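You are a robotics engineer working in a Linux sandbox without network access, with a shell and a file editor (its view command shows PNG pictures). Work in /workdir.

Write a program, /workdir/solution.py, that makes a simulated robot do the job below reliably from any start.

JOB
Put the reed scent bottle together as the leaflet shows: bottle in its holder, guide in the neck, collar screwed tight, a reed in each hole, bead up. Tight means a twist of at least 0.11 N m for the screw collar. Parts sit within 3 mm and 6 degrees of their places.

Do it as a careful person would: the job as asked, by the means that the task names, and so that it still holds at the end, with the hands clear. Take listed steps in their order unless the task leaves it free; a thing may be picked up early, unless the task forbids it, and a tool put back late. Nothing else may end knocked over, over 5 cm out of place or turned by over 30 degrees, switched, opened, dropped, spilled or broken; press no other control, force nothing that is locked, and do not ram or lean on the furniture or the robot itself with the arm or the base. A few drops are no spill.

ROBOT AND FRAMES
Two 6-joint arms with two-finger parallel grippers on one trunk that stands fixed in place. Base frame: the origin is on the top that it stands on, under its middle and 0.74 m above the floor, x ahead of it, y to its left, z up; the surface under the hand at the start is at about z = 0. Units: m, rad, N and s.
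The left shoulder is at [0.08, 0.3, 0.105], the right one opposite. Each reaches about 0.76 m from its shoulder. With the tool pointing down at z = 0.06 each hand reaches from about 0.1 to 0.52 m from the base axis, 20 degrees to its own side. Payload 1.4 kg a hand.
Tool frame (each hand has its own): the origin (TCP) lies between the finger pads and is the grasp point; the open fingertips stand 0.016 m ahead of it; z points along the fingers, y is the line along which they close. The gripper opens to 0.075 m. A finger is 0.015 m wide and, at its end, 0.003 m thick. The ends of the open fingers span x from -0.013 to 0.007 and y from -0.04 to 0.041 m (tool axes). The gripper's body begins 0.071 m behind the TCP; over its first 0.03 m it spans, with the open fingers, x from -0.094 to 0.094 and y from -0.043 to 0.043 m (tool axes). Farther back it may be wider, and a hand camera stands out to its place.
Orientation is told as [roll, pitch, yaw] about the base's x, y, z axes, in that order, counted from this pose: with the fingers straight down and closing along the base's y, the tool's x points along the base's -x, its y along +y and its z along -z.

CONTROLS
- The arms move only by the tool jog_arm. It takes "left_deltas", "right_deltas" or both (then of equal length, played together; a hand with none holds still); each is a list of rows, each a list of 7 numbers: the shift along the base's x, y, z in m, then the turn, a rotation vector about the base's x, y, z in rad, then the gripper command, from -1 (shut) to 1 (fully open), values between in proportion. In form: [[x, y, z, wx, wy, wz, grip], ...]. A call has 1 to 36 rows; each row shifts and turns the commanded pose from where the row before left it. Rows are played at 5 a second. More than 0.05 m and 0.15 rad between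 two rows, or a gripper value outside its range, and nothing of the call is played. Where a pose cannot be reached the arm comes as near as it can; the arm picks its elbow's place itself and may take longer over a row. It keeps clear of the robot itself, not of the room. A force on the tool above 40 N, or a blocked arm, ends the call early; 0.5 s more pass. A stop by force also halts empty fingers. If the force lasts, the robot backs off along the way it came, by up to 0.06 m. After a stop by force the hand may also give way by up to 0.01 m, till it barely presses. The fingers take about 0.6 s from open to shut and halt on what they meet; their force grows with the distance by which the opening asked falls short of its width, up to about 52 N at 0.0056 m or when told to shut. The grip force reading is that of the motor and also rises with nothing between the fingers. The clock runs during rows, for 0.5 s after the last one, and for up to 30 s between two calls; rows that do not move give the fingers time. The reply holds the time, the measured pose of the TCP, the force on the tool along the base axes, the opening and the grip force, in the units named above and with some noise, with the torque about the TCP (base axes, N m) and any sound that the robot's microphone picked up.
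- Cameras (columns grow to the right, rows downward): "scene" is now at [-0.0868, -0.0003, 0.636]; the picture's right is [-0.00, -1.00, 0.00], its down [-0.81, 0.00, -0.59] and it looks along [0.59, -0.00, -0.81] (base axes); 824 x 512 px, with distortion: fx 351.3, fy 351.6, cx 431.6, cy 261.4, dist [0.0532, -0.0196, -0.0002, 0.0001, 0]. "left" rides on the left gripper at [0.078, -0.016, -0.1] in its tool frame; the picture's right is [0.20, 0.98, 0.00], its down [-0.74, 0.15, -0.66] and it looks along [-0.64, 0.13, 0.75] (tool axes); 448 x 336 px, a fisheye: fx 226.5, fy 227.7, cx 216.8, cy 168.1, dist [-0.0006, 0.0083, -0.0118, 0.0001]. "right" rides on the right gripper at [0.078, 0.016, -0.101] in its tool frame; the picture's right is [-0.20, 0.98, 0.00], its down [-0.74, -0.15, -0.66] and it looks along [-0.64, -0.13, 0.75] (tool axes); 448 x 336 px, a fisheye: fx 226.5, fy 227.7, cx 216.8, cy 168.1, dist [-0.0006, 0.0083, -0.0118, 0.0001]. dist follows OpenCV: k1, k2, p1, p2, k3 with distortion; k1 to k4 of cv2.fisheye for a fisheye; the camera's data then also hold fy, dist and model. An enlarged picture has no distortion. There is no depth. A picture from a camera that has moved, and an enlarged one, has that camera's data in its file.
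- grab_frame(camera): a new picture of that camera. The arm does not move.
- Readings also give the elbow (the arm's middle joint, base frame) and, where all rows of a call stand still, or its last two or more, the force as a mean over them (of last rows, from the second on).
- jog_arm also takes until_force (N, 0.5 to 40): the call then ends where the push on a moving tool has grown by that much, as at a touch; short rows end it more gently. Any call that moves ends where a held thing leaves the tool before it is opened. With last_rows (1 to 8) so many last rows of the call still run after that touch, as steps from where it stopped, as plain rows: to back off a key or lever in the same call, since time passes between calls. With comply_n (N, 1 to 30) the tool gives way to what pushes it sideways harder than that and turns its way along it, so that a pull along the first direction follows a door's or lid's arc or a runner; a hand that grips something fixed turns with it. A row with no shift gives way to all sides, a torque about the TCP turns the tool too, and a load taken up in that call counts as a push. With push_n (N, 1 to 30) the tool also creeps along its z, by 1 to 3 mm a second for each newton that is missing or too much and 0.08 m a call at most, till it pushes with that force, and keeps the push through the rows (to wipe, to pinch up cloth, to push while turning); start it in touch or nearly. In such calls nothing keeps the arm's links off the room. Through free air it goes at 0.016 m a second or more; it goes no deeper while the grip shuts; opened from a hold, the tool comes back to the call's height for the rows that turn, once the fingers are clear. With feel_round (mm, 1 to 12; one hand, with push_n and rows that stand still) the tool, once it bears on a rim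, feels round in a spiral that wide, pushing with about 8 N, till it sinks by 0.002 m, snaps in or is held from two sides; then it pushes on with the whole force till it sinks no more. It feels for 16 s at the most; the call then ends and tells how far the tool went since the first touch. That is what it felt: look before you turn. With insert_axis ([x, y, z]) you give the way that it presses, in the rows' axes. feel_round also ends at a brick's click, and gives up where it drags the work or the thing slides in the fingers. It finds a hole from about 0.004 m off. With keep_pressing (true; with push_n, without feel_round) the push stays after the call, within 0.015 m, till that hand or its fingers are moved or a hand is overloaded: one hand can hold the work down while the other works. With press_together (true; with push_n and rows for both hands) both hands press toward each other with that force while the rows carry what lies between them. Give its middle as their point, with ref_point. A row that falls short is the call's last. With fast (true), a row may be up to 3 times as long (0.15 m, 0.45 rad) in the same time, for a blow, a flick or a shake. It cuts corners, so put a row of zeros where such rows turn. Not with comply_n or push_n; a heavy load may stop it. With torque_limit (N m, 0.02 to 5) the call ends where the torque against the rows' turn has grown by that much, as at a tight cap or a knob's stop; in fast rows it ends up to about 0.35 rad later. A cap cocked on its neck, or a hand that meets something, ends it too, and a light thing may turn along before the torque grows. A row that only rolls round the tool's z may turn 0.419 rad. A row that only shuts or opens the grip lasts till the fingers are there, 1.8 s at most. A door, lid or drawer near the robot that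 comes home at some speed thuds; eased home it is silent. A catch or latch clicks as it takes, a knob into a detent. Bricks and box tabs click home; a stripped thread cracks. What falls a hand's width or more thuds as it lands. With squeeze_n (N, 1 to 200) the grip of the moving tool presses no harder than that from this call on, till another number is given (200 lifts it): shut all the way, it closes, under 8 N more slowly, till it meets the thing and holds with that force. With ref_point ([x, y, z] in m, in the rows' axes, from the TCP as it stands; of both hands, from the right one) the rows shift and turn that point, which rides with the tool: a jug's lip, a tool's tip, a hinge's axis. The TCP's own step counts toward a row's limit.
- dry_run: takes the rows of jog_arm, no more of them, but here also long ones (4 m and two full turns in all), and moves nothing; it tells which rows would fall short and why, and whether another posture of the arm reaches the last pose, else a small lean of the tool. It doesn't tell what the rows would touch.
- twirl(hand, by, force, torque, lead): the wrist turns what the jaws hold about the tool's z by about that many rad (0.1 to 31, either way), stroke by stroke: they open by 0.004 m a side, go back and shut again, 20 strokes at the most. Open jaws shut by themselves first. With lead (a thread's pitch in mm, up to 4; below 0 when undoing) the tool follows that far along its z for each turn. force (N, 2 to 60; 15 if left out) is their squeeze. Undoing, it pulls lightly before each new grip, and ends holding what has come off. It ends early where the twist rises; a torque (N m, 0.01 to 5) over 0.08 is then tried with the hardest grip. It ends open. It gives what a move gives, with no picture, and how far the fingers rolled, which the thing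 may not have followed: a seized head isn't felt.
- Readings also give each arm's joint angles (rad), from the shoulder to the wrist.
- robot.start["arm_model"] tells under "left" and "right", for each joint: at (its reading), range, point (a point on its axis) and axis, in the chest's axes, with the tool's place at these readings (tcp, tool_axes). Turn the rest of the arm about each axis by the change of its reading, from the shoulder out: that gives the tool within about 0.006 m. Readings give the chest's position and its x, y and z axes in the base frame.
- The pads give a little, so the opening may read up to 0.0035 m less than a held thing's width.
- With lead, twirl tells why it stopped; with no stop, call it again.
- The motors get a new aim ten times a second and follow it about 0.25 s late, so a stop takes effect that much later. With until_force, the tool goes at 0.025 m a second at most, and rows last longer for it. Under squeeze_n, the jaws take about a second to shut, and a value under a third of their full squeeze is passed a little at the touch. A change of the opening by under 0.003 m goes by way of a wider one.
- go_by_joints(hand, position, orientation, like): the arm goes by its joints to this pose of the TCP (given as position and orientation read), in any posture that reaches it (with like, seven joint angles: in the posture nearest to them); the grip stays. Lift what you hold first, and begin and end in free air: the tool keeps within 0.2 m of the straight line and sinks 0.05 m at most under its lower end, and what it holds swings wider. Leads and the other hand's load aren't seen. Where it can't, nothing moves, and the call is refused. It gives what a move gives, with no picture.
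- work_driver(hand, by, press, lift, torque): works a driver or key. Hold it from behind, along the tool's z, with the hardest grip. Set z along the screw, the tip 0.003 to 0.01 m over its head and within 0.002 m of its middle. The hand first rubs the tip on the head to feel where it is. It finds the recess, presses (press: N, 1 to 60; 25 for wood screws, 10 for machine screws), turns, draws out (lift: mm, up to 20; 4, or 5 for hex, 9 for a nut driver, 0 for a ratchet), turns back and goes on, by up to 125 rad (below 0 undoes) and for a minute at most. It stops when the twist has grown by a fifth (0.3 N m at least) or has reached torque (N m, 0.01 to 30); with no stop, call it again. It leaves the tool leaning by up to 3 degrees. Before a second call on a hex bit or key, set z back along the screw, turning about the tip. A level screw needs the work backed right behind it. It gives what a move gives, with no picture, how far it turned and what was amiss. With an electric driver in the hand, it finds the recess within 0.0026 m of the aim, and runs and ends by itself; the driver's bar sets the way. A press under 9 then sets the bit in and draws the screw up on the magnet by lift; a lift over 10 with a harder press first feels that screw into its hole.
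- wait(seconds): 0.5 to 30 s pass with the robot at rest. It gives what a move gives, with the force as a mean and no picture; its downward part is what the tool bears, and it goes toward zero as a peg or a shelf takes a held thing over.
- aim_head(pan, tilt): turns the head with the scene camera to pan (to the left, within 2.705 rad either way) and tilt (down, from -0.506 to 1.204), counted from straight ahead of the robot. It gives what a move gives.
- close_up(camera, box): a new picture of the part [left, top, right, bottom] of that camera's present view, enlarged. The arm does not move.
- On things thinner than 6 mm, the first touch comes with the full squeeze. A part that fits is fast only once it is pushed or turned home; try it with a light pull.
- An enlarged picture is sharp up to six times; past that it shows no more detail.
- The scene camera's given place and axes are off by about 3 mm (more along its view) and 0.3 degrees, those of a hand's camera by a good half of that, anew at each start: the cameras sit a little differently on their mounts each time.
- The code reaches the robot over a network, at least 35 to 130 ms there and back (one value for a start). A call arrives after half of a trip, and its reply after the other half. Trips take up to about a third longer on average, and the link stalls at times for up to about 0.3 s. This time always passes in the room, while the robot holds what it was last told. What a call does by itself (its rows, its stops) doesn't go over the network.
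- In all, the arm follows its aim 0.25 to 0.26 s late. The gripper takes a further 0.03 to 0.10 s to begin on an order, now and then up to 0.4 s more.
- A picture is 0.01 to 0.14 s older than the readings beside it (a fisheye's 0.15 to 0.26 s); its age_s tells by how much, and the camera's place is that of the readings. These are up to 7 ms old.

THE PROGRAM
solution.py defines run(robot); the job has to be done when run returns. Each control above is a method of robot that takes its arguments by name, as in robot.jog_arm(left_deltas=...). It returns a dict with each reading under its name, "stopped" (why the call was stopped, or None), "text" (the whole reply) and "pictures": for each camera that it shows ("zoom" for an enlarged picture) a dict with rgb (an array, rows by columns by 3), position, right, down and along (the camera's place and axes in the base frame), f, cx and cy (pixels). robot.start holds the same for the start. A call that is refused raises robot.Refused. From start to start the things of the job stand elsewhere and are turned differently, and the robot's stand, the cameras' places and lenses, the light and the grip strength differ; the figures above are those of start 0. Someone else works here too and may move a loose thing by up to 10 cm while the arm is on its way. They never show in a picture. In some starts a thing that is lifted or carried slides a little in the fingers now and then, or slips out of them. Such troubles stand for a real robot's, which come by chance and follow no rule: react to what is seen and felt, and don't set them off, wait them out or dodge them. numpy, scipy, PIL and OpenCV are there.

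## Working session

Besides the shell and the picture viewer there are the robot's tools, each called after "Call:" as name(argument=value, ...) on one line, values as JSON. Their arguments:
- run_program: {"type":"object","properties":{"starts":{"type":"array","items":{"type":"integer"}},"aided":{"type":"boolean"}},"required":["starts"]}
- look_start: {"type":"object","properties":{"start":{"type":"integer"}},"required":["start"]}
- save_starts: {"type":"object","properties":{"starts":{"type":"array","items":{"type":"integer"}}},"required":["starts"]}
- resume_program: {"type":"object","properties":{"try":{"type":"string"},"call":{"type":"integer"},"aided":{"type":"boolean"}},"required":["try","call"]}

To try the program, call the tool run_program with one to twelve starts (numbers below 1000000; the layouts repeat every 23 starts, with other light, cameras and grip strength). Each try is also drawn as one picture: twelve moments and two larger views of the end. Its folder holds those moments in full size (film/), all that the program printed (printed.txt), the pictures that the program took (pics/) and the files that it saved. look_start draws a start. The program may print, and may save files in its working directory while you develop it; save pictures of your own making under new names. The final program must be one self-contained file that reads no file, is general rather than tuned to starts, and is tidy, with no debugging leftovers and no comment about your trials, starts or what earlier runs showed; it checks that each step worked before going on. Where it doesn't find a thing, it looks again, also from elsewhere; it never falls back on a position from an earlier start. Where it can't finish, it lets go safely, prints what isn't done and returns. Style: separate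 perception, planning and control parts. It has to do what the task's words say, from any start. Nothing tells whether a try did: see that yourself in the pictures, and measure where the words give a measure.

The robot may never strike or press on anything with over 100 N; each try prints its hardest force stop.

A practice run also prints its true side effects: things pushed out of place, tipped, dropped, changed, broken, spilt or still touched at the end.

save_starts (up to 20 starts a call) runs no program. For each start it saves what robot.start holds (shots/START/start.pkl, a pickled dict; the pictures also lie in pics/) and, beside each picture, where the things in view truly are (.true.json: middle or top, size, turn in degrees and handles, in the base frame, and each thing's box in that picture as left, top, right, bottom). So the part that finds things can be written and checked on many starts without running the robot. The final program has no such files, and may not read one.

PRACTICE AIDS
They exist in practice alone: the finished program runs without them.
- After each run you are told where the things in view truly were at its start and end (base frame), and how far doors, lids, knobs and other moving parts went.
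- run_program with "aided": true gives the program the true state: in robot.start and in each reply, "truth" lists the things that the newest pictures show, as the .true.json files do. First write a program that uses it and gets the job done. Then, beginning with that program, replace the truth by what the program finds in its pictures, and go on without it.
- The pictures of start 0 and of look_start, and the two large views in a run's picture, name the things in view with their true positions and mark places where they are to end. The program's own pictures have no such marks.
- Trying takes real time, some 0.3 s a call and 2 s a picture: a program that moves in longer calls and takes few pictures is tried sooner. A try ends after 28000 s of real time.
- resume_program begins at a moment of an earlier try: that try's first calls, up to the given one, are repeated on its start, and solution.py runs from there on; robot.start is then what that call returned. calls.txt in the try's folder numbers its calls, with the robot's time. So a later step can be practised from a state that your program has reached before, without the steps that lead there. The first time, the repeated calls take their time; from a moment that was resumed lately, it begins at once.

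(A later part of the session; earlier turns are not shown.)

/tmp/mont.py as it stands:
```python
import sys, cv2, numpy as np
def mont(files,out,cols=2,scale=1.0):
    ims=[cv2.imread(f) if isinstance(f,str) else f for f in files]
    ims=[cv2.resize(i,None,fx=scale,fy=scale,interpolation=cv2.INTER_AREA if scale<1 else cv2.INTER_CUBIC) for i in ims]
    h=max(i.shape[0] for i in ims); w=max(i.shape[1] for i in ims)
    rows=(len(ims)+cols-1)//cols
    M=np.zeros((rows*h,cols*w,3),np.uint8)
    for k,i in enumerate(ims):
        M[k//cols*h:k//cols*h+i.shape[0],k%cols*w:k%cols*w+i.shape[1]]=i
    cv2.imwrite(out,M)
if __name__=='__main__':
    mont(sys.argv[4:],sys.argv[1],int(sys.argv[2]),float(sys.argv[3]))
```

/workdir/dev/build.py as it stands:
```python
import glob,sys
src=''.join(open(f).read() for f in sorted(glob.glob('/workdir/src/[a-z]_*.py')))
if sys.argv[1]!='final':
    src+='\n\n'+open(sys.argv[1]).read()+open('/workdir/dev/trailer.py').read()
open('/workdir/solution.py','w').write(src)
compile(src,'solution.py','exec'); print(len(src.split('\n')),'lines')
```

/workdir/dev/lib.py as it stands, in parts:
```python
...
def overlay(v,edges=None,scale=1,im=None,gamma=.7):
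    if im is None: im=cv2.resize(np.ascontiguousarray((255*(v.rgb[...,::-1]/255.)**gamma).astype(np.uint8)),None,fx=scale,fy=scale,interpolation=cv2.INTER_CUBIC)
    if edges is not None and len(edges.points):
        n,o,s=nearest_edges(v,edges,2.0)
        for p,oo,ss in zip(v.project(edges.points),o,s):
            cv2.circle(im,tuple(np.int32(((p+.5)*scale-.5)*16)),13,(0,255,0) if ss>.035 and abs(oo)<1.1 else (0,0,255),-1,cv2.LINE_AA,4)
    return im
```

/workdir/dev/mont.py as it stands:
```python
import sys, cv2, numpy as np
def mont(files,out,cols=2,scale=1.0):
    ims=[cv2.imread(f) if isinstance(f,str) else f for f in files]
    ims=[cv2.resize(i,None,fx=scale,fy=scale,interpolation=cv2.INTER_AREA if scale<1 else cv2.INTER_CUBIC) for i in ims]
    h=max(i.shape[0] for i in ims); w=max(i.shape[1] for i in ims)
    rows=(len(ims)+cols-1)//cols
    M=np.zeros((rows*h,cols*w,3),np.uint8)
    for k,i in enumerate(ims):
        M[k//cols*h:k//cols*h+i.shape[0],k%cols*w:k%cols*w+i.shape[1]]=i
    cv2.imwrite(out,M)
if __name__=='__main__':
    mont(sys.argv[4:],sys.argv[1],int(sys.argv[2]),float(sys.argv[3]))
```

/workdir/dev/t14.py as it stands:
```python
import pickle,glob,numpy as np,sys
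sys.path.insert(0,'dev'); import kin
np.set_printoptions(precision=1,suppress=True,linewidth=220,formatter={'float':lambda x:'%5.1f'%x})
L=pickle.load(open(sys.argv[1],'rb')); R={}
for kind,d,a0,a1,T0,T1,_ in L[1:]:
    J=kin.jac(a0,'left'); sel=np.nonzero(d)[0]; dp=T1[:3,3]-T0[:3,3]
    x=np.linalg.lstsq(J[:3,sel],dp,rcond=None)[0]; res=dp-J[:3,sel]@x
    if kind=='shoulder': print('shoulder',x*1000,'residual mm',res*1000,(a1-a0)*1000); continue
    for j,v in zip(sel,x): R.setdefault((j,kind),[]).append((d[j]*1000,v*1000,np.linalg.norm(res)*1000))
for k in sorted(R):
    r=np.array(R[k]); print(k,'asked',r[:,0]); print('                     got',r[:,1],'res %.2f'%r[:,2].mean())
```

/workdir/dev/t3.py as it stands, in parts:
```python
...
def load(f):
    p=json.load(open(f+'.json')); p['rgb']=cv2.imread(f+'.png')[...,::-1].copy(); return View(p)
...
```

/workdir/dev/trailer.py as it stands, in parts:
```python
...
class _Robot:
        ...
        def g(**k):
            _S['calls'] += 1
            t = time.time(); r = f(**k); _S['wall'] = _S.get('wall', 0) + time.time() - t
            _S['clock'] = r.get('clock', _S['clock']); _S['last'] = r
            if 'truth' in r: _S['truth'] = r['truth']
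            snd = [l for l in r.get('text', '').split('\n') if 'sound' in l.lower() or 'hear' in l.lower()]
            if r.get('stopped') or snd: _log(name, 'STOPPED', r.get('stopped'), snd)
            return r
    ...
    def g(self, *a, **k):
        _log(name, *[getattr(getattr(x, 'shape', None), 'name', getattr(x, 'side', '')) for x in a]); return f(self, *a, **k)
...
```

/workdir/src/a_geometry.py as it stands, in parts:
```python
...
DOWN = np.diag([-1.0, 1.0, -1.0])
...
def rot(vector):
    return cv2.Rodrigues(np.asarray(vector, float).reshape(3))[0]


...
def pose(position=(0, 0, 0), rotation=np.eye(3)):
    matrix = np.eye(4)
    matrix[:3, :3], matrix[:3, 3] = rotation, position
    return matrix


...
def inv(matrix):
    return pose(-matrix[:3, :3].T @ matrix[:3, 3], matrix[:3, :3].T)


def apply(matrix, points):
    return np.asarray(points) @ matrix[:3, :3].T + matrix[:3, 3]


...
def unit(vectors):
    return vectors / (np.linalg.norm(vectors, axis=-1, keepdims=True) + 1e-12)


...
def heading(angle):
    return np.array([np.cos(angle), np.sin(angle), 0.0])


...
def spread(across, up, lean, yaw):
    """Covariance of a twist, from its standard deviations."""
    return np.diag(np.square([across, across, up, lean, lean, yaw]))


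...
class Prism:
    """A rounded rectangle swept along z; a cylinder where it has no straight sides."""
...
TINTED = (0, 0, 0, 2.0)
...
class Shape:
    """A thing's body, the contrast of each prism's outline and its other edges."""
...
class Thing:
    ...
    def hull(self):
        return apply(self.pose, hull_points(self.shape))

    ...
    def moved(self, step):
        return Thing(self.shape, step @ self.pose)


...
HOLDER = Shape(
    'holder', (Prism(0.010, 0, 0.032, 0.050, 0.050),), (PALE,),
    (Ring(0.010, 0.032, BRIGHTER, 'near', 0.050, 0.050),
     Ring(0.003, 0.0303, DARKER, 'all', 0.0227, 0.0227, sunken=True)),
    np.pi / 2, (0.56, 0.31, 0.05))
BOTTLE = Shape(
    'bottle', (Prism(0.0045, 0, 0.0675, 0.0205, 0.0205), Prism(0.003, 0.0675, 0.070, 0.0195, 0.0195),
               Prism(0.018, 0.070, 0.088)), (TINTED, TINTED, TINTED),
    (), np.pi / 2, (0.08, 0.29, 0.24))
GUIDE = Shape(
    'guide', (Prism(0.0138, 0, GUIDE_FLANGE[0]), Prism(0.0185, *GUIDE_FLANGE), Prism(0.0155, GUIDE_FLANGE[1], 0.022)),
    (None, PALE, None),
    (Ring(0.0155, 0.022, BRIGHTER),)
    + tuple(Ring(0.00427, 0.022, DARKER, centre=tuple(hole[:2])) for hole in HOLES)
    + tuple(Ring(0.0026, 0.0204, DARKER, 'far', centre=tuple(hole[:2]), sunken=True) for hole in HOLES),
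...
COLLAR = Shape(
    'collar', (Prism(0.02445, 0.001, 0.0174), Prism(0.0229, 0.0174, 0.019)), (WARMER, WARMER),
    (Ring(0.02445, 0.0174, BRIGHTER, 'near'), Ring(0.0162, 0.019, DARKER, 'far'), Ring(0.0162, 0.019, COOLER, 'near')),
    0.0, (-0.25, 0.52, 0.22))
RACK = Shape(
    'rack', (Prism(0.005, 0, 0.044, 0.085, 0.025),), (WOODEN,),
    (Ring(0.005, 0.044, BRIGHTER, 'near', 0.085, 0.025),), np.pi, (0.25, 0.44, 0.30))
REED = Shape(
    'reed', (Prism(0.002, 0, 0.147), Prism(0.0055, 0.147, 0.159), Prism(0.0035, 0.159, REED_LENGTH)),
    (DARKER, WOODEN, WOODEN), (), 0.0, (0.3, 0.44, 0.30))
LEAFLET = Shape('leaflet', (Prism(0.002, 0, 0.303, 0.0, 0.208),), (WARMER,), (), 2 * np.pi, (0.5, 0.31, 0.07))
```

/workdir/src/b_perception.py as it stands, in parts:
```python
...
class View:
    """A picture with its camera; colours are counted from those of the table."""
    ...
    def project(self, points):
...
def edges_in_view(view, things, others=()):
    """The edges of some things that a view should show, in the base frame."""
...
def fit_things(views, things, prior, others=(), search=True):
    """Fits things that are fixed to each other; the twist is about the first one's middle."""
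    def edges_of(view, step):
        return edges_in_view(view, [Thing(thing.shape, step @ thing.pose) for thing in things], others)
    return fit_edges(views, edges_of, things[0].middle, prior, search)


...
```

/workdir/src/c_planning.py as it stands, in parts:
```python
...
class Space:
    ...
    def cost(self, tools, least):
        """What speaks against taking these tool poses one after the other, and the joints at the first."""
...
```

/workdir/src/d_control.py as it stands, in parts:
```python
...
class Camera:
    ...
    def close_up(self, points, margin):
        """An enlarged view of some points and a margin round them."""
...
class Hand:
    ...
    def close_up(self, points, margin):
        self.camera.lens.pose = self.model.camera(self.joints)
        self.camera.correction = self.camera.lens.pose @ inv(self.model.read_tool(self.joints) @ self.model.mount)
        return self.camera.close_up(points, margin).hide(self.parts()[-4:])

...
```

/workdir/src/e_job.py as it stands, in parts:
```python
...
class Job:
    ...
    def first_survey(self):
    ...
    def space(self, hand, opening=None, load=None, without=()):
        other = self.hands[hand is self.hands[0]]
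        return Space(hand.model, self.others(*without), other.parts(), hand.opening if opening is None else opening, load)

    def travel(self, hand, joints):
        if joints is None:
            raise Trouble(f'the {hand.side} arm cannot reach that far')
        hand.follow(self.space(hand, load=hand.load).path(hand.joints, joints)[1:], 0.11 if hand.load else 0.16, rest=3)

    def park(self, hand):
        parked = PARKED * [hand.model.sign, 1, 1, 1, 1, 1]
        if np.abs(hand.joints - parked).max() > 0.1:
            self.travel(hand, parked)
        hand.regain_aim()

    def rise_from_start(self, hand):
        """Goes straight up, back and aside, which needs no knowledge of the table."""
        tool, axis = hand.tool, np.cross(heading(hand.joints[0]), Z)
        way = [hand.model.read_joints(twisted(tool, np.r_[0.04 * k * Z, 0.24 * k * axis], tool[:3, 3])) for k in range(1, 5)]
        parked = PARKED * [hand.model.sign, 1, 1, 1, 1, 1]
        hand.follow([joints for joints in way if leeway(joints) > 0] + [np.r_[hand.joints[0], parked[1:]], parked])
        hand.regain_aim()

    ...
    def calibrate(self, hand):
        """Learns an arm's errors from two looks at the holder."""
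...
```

```bash
cd /workdir; python3 dev/t14.py runs/012_start0/log.pkl;  python3 dev/t14.py runs/012_start7/log.pkl
```

```text
shoulder [ 22.4] residual mm [ -0.2  -0.0  -0.0] [ -1.3  21.6   1.1  -0.7   1.9   1.3]
shoulder [-18.6] residual mm [  0.7   0.6   0.0] [  3.5 -16.3  -2.7   2.0  -0.8  -0.5]
shoulder [ 19.1] residual mm [ -0.0   0.0  -0.0] [  0.3  18.6   0.5  -0.5  -0.8  -0.8]
shoulder [-21.8] residual mm [ -0.5  -0.3  -0.0] [ -1.8 -21.4  -0.6   1.0   0.4   1.6]
shoulder [ 19.9] residual mm [ -0.3  -0.5   0.0] [ -2.8  19.2   0.9  -1.5   1.9   0.2]
shoulder [-20.7] residual mm [  0.1   0.0   0.0] [  1.6 -20.7  -0.1  -0.5  -2.9  -0.7]
shoulder [ 22.9] residual mm [  0.1   0.1  -0.0] [ -1.2  24.9  -2.2   2.3   3.4   1.0]
shoulder [-16.1] residual mm [ -0.3  -0.2  -0.0] [  0.5 -17.3   1.3  -1.1  -3.5  -1.3]
(np.int64(0), 'E') asked [  1.8   1.8  -1.8  -1.8  -1.8  -1.8   1.8   1.8   3.6  -7.2   8.4   0.0  -9.6   0.0   4.8]
                     got [  1.8   1.4  -0.9  -1.9  -1.1  -0.9   0.9   0.7   1.8  -3.2   5.3   0.0  -5.3  -0.0   1.1] res 0.09
(np.int64(2), 'E') asked [  4.8   4.8  -4.8  -4.8  -4.8  -4.8   4.8   4.8   9.6 -19.2  22.4   0.0 -25.6   0.0  12.8]
                     got [  0.2   0.1   0.0   0.1  -0.3  -0.9  -0.3  -0.1   0.9  -1.4   0.5   0.0  -1.6  -0.4   0.1] res 0.09
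(np.int64(3), 'E') asked [  6.9   6.9  -6.9  -6.9  -6.9  -6.9   6.9   6.9  13.8 -27.6  32.2   0.0 -36.8   0.0  18.4]
                     got [  0.1   1.5  -1.7  -0.3  -0.3  -0.3   0.3  -0.1   1.3  -1.3   0.1   0.0   0.3   0.0   0.5] res 0.06
(np.int64(4), 'E') asked [  6.3   6.3  -6.3  -6.3  -6.3  -6.3   6.3   6.3  12.6 -25.2  29.4   0.0 -33.6   0.0  16.8]
                     got [  1.3   4.4  -7.3   1.2   1.2  -3.7   2.9   0.9   3.9  -6.1   7.7   0.0  -8.4   0.0   2.6] res 0.06
shoulder [ 20.7] residual mm [ -0.4  -0.2  -0.1] [ -1.9  20.8  -0.2   1.0   1.4   1.7]
shoulder [-18.4] residual mm [  0.5   0.5   0.0] [  2.7 -16.7  -2.1   1.7  -1.1  -0.6]
shoulder [ 24.6] residual mm [ -0.1  -0.0  -0.0] [ -0.6  23.7   1.1  -1.3   0.6  -0.0]
shoulder [-17.3] residual mm [ -0.1  -0.1   0.0] [ -0.3 -17.6   0.4  -0.5  -0.2   0.2]
shoulder [ 16.3] residual mm [ -0.2  -0.1  -0.0] [ -0.8  17.5  -1.5   1.8   0.3  -0.1]
shoulder [-18.4] residual mm [ -0.0  -0.4   0.1] [ -0.2 -17.2  -1.6   0.4  -1.7  -0.9]
shoulder [ 24.2] residual mm [ -0.4   0.0  -0.1] [ -1.5  22.7   1.9  -0.8   1.4   1.6]
shoulder [-23.3] residual mm [  0.4   0.3   0.0] [  0.9 -22.2  -1.3   0.5   0.7  -0.9]
(np.int64(0), 'E') asked [  1.8   1.8  -1.8  -1.8  -1.8  -1.8   1.8   1.8   3.6  -7.2   8.4   0.0  -9.6   0.0   4.8]
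                     got [ -0.0   0.7  -0.5  -3.2   2.0  -2.3   1.6   1.1   0.7  -2.9   3.4  -0.0  -3.9   0.2   1.1] res 0.04
(np.int64(2), 'E') asked [  4.8   4.8  -4.8  -4.8  -4.8  -4.8   4.8   4.8   9.6 -19.2  22.4   0.0 -25.6   0.0  12.8]
                     got [  0.2   0.1   0.0   0.1  -0.2  -0.6   0.0  -0.4   0.3  -0.2   0.6   0.2  -0.9  -0.4   0.0] res 0.04
(np.int64(3), 'E') asked [  6.9   6.9  -6.9  -6.9  -6.9  -6.9   6.9   6.9  13.8 -27.6  32.2   0.0 -36.8   0.0  18.4]
                     got [  0.8   0.0  -0.5  -0.1  -0.6  -0.3   0.5   0.2   0.1  -0.4   1.0   0.0  -3.1  -0.3   0.5] res 0.07
(np.int64(4), 'E') asked [  6.3   6.3  -6.3  -6.3  -6.3  -6.3   6.3   6.3  12.6 -25.2  29.4   0.0 -33.6   0.0  16.8]
                     got [  4.6  -0.8  -4.8   1.7  -1.7  -1.2   3.4  -0.3   4.6  -4.8   2.6   0.0  -4.0   0.4   0.9] res 0.07
```

```bash
cd /workdir; cat > dev/m2.py <<'EOF'
TRACED=[]
def MAIN(robot):
    job=Job(robot); log=[]
    for hand in job.hands: job.rise_from_start(hand)
    job.first_survey()
    for hand,names in zip(job.hands,(['bottle','collar','guide','holder'],['reed'])):
        job.calibrate(hand)
        for n in names:
            thing=job.reeds[1] if n=='reed' else job.things[n]; best=None; space=job.space(hand)
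            point=apply(thing.pose,.15*Z) if n=='reed' else thing.middle
            yaws=thing.yaw+np.arange(4)*np.pi/2 if n in('bottle','holder') else np.arange(0,6.28,.15)
            for yaw,tilt,dist,dip in itertools.product(yaws,(.5,.7,.9,1.1),(.15,.17,.2,.23),(0,.1,.2,.3,.4)):
                turn=rot(yaw*Z)@rot(-tilt*Y)@DOWN; eye=point-dist*(np.cos(dip)*heading(yaw)-np.sin(dip)*Z)
                T=pose(eye-turn@hand.model.mount[:3,3],turn); d=turn.T@unit(point-eye)
                if not .1<np.arctan2(-d[0],d[2])<.9: continue
                c,j=space.cost([T],.014)
                if j is not None and (best is None or 10*dip+10*dist+.3*c<best[0]): best=(10*dip+10*dist+.3*c,j,dip,dist)
            if best is None: print('no view',n); continue
            print(n,best[2:]); job.travel(hand,best[1])
            v=hand.close_up(thing.hull[thing.hull[:,2]>.14] if n=='reed' else thing.hull,.01); v._gradients={}
            log.append((n,dict(rgb=v.rgb,pose=v.pose,focal=v.focal,centre=v.centre),thing.pose)); pickle.dump(log,open('log.pkl','wb'))
        job.park(hand)
EOF
python3 dev/build.py dev/m2.py
```

```text
1460 lines
```

Call:
run_program(starts=[23], aided=true)

```text
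start 23: the program ran to its end; ended at 112 s after 34 calls; force stops 0; side effects: none; picture: runs/013_start23/film.png
truly, at the start (base frame, m): diffuser bottle middle [0.229, 0.178, 0.044], turned -113.0 degrees; reed guide middle [0.339, 0.388, 0.011], turned 103.0 degrees; diffuser reed middle [0.319, -0.163, 0.089], turned -80.0 degrees; diffuser reed middle [0.325, -0.196, 0.089], turned -80.0 degrees; diffuser reed middle [0.331, -0.23, 0.089], turned -80.0 degrees; diffuser reed middle [0.336, -0.263, 0.089], turned -80.0 degrees; diffuser reed middle [0.342, -0.297, 0.089], turned -80.0 degrees; screw collar middle [0.292, 0.271, 0.01], turned 110.0 degrees; reed rack middle [0.332, -0.229, 0.022], turned -80.0 degrees; leaflet middle [0.591, 0.157, 0.133], turned -77.0 degrees; bottle holder middle [0.35, 0.02, 0.016], turned -90.0 degrees
truly, at the end (base frame, m): diffuser bottle middle [0.229, 0.178, 0.044], turned -113.0 degrees; reed guide middle [0.339, 0.388, 0.011], turned 103.0 degrees; diffuser reed middle [0.319, -0.163, 0.089], turned -80.0 degrees; diffuser reed middle [0.325, -0.196, 0.089], turned -80.0 degrees; diffuser reed middle [0.331, -0.23, 0.089], turned -80.0 degrees; diffuser reed middle [0.336, -0.263, 0.089], turned -80.0 degrees; diffuser reed middle [0.342, -0.297, 0.089], turned -80.0 degrees; screw collar middle [0.292, 0.271, 0.01], turned 110.0 degrees; reed rack middle [0.332, -0.229, 0.022], turned -80.0 degrees
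[7 17s]   fit 001_holder_fit_any_yaw q 0.52 n 59 [  -0.2    0.9    0.     0.    -0.4 -102.2] sd [0.2 0.1 0.3 1.9 1.8 2.7]
[7 17s]   fit 002_holder_fit_any_yaw q 0.53 n 60 [-0.2  0.9  0.1  0.2 -0.7  2.1] sd [0.3 0.1 0.3 2.  1.8 3.1]
[8 17s]   fit 003_holder_level_head q 0.87 n 98 [-3.6 -0.2  4.8  0.2 -1.1 12.3] sd [0.4 0.1 0.6 2.6 1.9 1.8]
[10 17s]   fit 004_rack_fit_any_yaw q 0.88 n 84 [  0.5  -0.   -0.1   0.2  -0.6 131.9] sd [0.2 0.1 0.3 1.6 1.7 1.5]
[10 17s]   fit 005_rack_fit_any_yaw q 0.88 n 84 [ 0.4 -0.  -0.1  0.3 -0.6  1.1] sd [0.2 0.1 0.3 1.6 1.7 1.5]
[11 17s]   fit 006_bottle_fit_any_yaw q 0.57 n 64 [ 0.5  0.1 -0.   0.3 -0.3 84.3] sd [0.2 0.1 0.3 1.7 1.8 7.6]
[11 17s]   fit 007_bottle_fit_any_yaw q 0.60 n 68 [  0.4   0.1  -0.    0.   -0.3 -42.1] sd [0.2 0.1 0.3 1.7 1.7 7.6]
[12 17s]   fit 008_guide_fit_any_yaw q 0.95 n 199 [ -0.5  -0.3  -0.    0.   -0.2 135.9] sd [0.2 0.2 0.3 1.8 1.9 5.6]
[12 17s]   fit 009_guide_fit_any_yaw q 0.96 n 203 [-0.5 -0.3 -0.   0.1 -0.1 -3.3] sd [0.2 0.2 0.3 1.8 1.9 5.6]
[13 17s]   fit 010_collar_fit_any_yaw q 0.93 n 166 [-1.  -0.5  0.1  0.1 -0.   5.7] sd [ 0.2  0.1  0.3  1.9  1.9 99.7]
[15 33s]   fit 011_holder_register q 0.95 n 95 [ -0.9  -3.9   1.7 -13.4  12.6  -9.8] sd [0.1 0.1 0.2 5.2 4.8 2.3]
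[17 37s]   fit 012_holder_register q 0.86 n 97 [ 2.2  1.9  1.1 -0.9 -3.7  7.2] sd [0.1 0.1 0.2 7.6 2.9 2.2]
bottle (0.2, 0.2)
collar (0.2, 0.17)
guide (0.2, 0.15)
holder (0.1, 0.23)
[29 91s]   fit 013_holder_register q 0.94 n 103 [  1.2   9.1   3.7  28.4 -38.4  37. ] sd [0.1 0.1 0.3 4.  4.5 2.6]
[31 95s]   fit 014_holder_register q 0.74 n 79 [-0.7  2.5  1.9  0.8 -5.  12.7] sd [0.2 0.1 0.2 6.4 3.3 2.7]
reed (0, 0.17)
[34 112s] end; wall 140 s, of it in calls 107 s
```

```bash
cd /workdir; cat > dev/t15.py <<'EOF'
from lib import *
L=pickle.load(open('runs/013_start23/log.pkl','rb')); ims=[]
for n,d,T in L:
    im=np.ascontiguousarray((255*(d['rgb'][...,::-1]/255.)**.7).astype(np.uint8))
    # turn the picture into a level pinhole view
    eye=d['pose'][:3,3]; P=apply(T,[0,0,{'reed':.152,'bottle':.044,'holder':.016}.get(n,.01)]); z=unit(P-eye); x=unit(np.cross(z,Z)); y=np.cross(z,x)
    k={'reed':20,'bottle':6.5,'holder':4.2}.get(n,11)*1000; g=np.dstack(np.meshgrid(np.arange(640)-320,np.arange(640)-320))/k
    l=apply(inv(d['pose']),P+g[...,:1]*x+g[...,1:]*y); uv=np.float32(l[...,:2]/l[...,2:]*d['focal']+d['centre'])
    ims.append(cv2.remap(im,uv[...,0],uv[...,1],cv2.INTER_CUBIC)); print(n,d['focal'],np.linalg.norm(P-eye),np.degrees(np.arcsin(-z[2])))
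mont(ims,'pics/t.png',3,1)
EOF
python3 dev/t15.py
```

```text
bottle [665.4 665.4] 0.1983365330571005 11.92197720594473
collar [969. 969.] 0.16586530000775435 10.929760805450531
guide [946.6 946.6] 0.1462222936478146 12.50322118878314
holder [524.7 524.7] 0.22832271061403642 6.241854031950949
reed [1671.3 1671.3] 0.17152651697376287 -0.7762669535468117
```

View /workdir/pics/t.png

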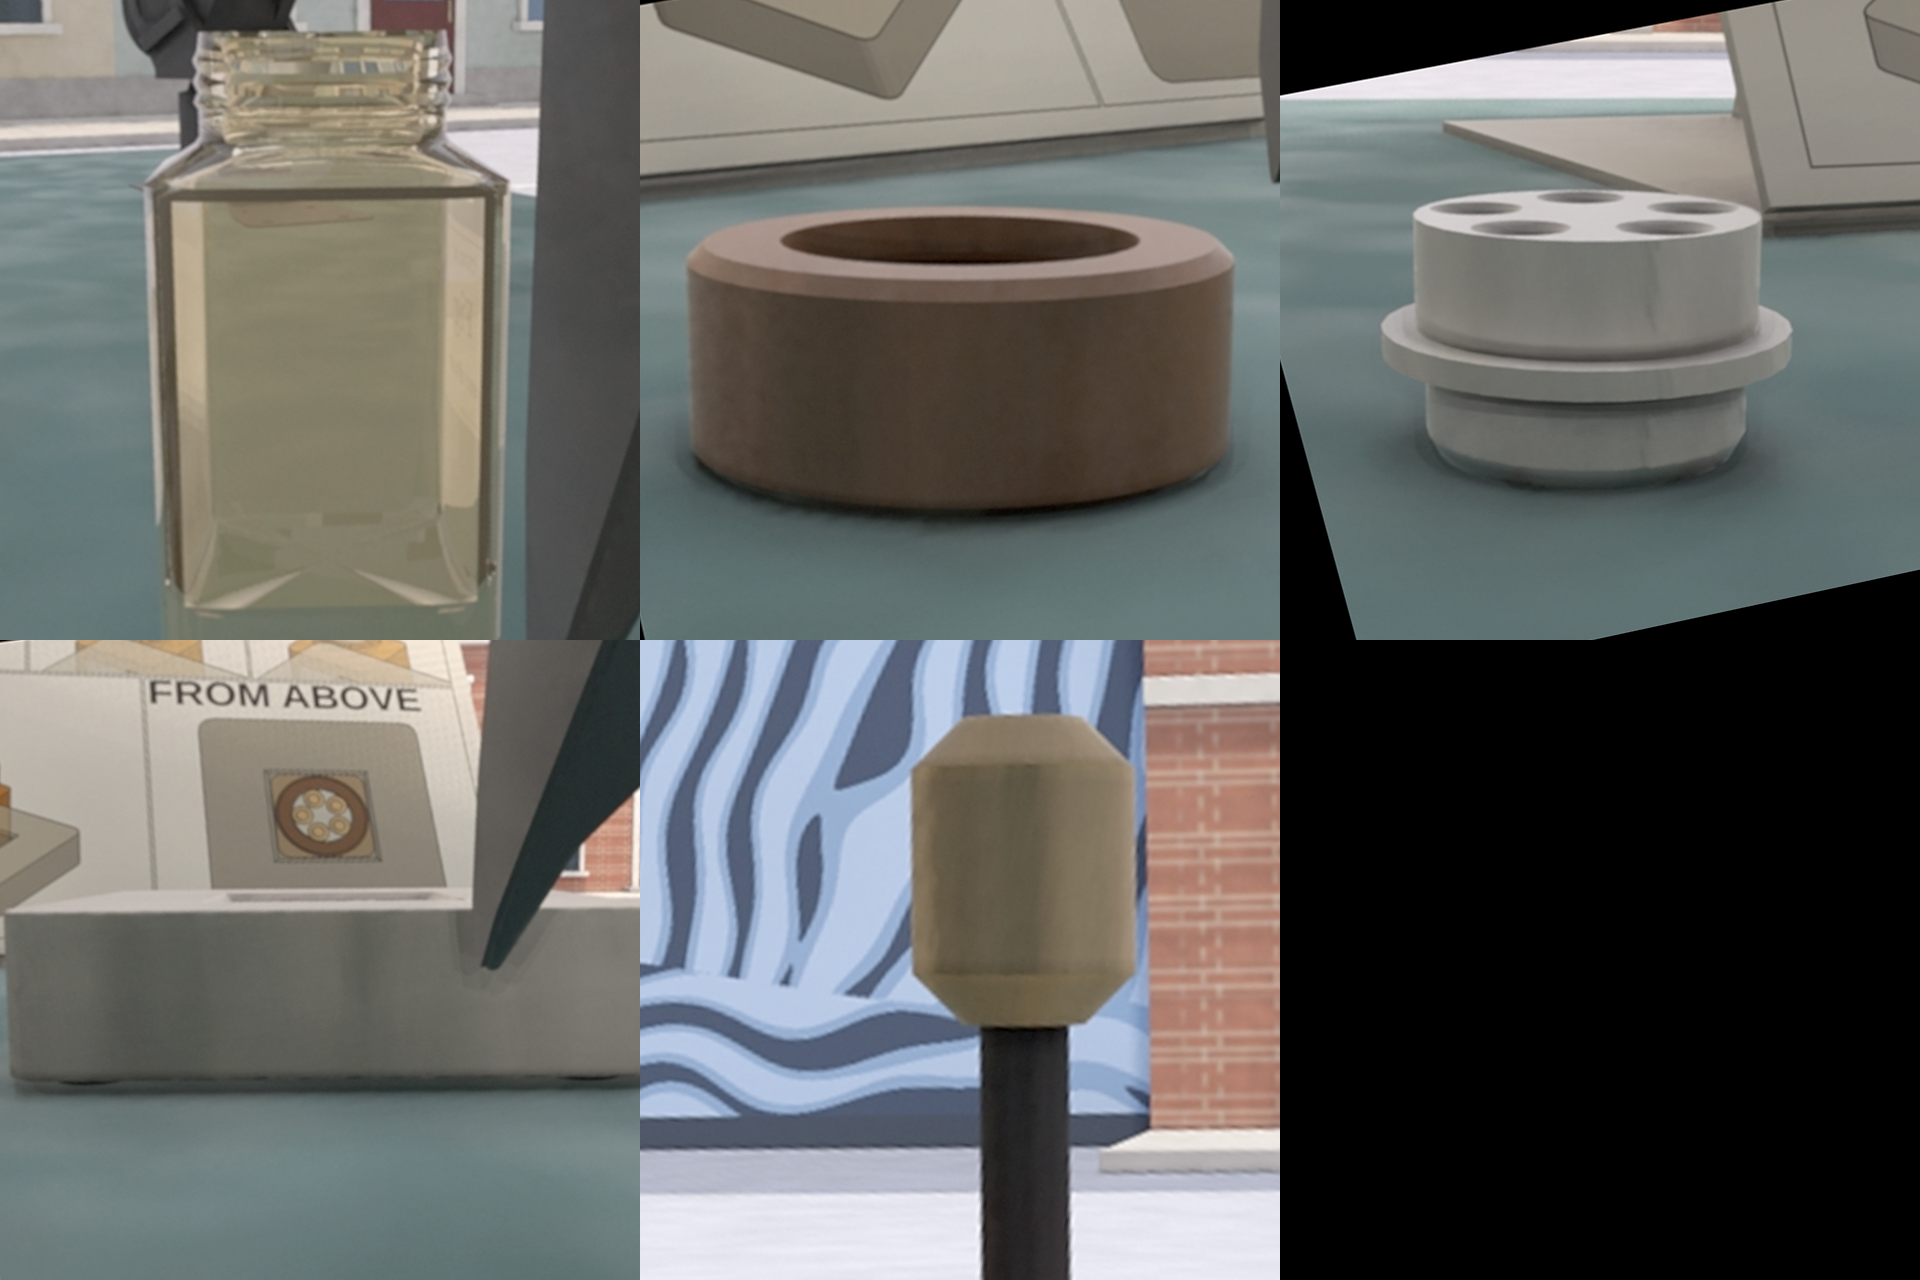

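```bash
cd /workdir; cat >> dev/lib.py <<'EOF'
SH={s.name:s for s in (HOLDER,BOTTLE,GUIDE,COLLAR,RACK,REED,LEAFLET)}
def view_of(d):
    P=d['pose']; pic=dict(rgb=d['rgb'],position=P[:3,3],right=P[:3,0],down=P[:3,1],along=P[:3,2],f=d['focal'][0],fy=d['focal'][1],cx=d['centre'][0]+.5,cy=d['centre'][1]+.5,dist=d.get('dist',np.zeros(5)),model='fisheye' if d.get('fisheye') else None)
    v=View(pic,d.get('table'))
    if 'hidden' in d: v.hidden=np.unpackbits(d['hidden'])[:v.hidden.size].reshape(v.hidden.shape)
    return v
def load_fit(f):
    vs,th,prior,others=pickle.load(open(f,'rb'))
    return [view_of(d) for d in vs],[Thing(SH[n],T) for n,T in th],prior,[Thing(SH[n],T) for n,T in others]
EOF
cat > dev/t16.py <<'EOF'
from lib import *
L=pickle.load(open('runs/013_start23/log.pkl','rb'))
n,d,T=L[0]; v=view_of(d); v.channels+=0
def bottle(z1=.0655,z2=.072,rn=.0178,rc=.0045,bev=.0015):
    return Shape('bottle',(Prism(rc-bev,0,bev,.025-rc,.025-rc),Prism(rc,bev,z1,.025-rc,.025-rc),Prism(rn,z1,.088)),(TINTED,)*3,(),np.pi/2)
t=Thing(bottle(),T); f=fit_things([v],[t],spread(.003,.003,.02,.05)); t=Thing(t.shape,f.moved(T)); print(f.quality,f.twist*1000)
im=overlay(v,edges_in_view(v,[t]),3.2)
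print(im.shape); c=np.int32(v.project(t.middle)*3.2)
ims=[im[max(c[1]-620,0):c[1]+620,max(c[0]-400,0):c[0]+400]]
vs,th,prior,o=load_fit('runs/008_start0/dbg/014_bottle_register.pkl'); v=vs[0]; t=Thing(bottle(),th[0].pose); f=fit_things([v],[t],prior); t=Thing(t.shape,f.moved(t.pose)); print(f.quality,f.twist*1000)
im=overlay(v,edges_in_view(v,[t]),3.2); ims.append(im[100:1340,250:1200])
mont(ims,'pics/t.png',2,1)
EOF
python3 dev/t16.py
```

```text
0.6223776223776224 [ 0.08  1.02 -0.23 -6.21  6.84 34.14]
(1434, 1434, 3)
0.6434782608695652 [ -1.31   0.33   0.36  -2.54  -0.43 -17.75]
```

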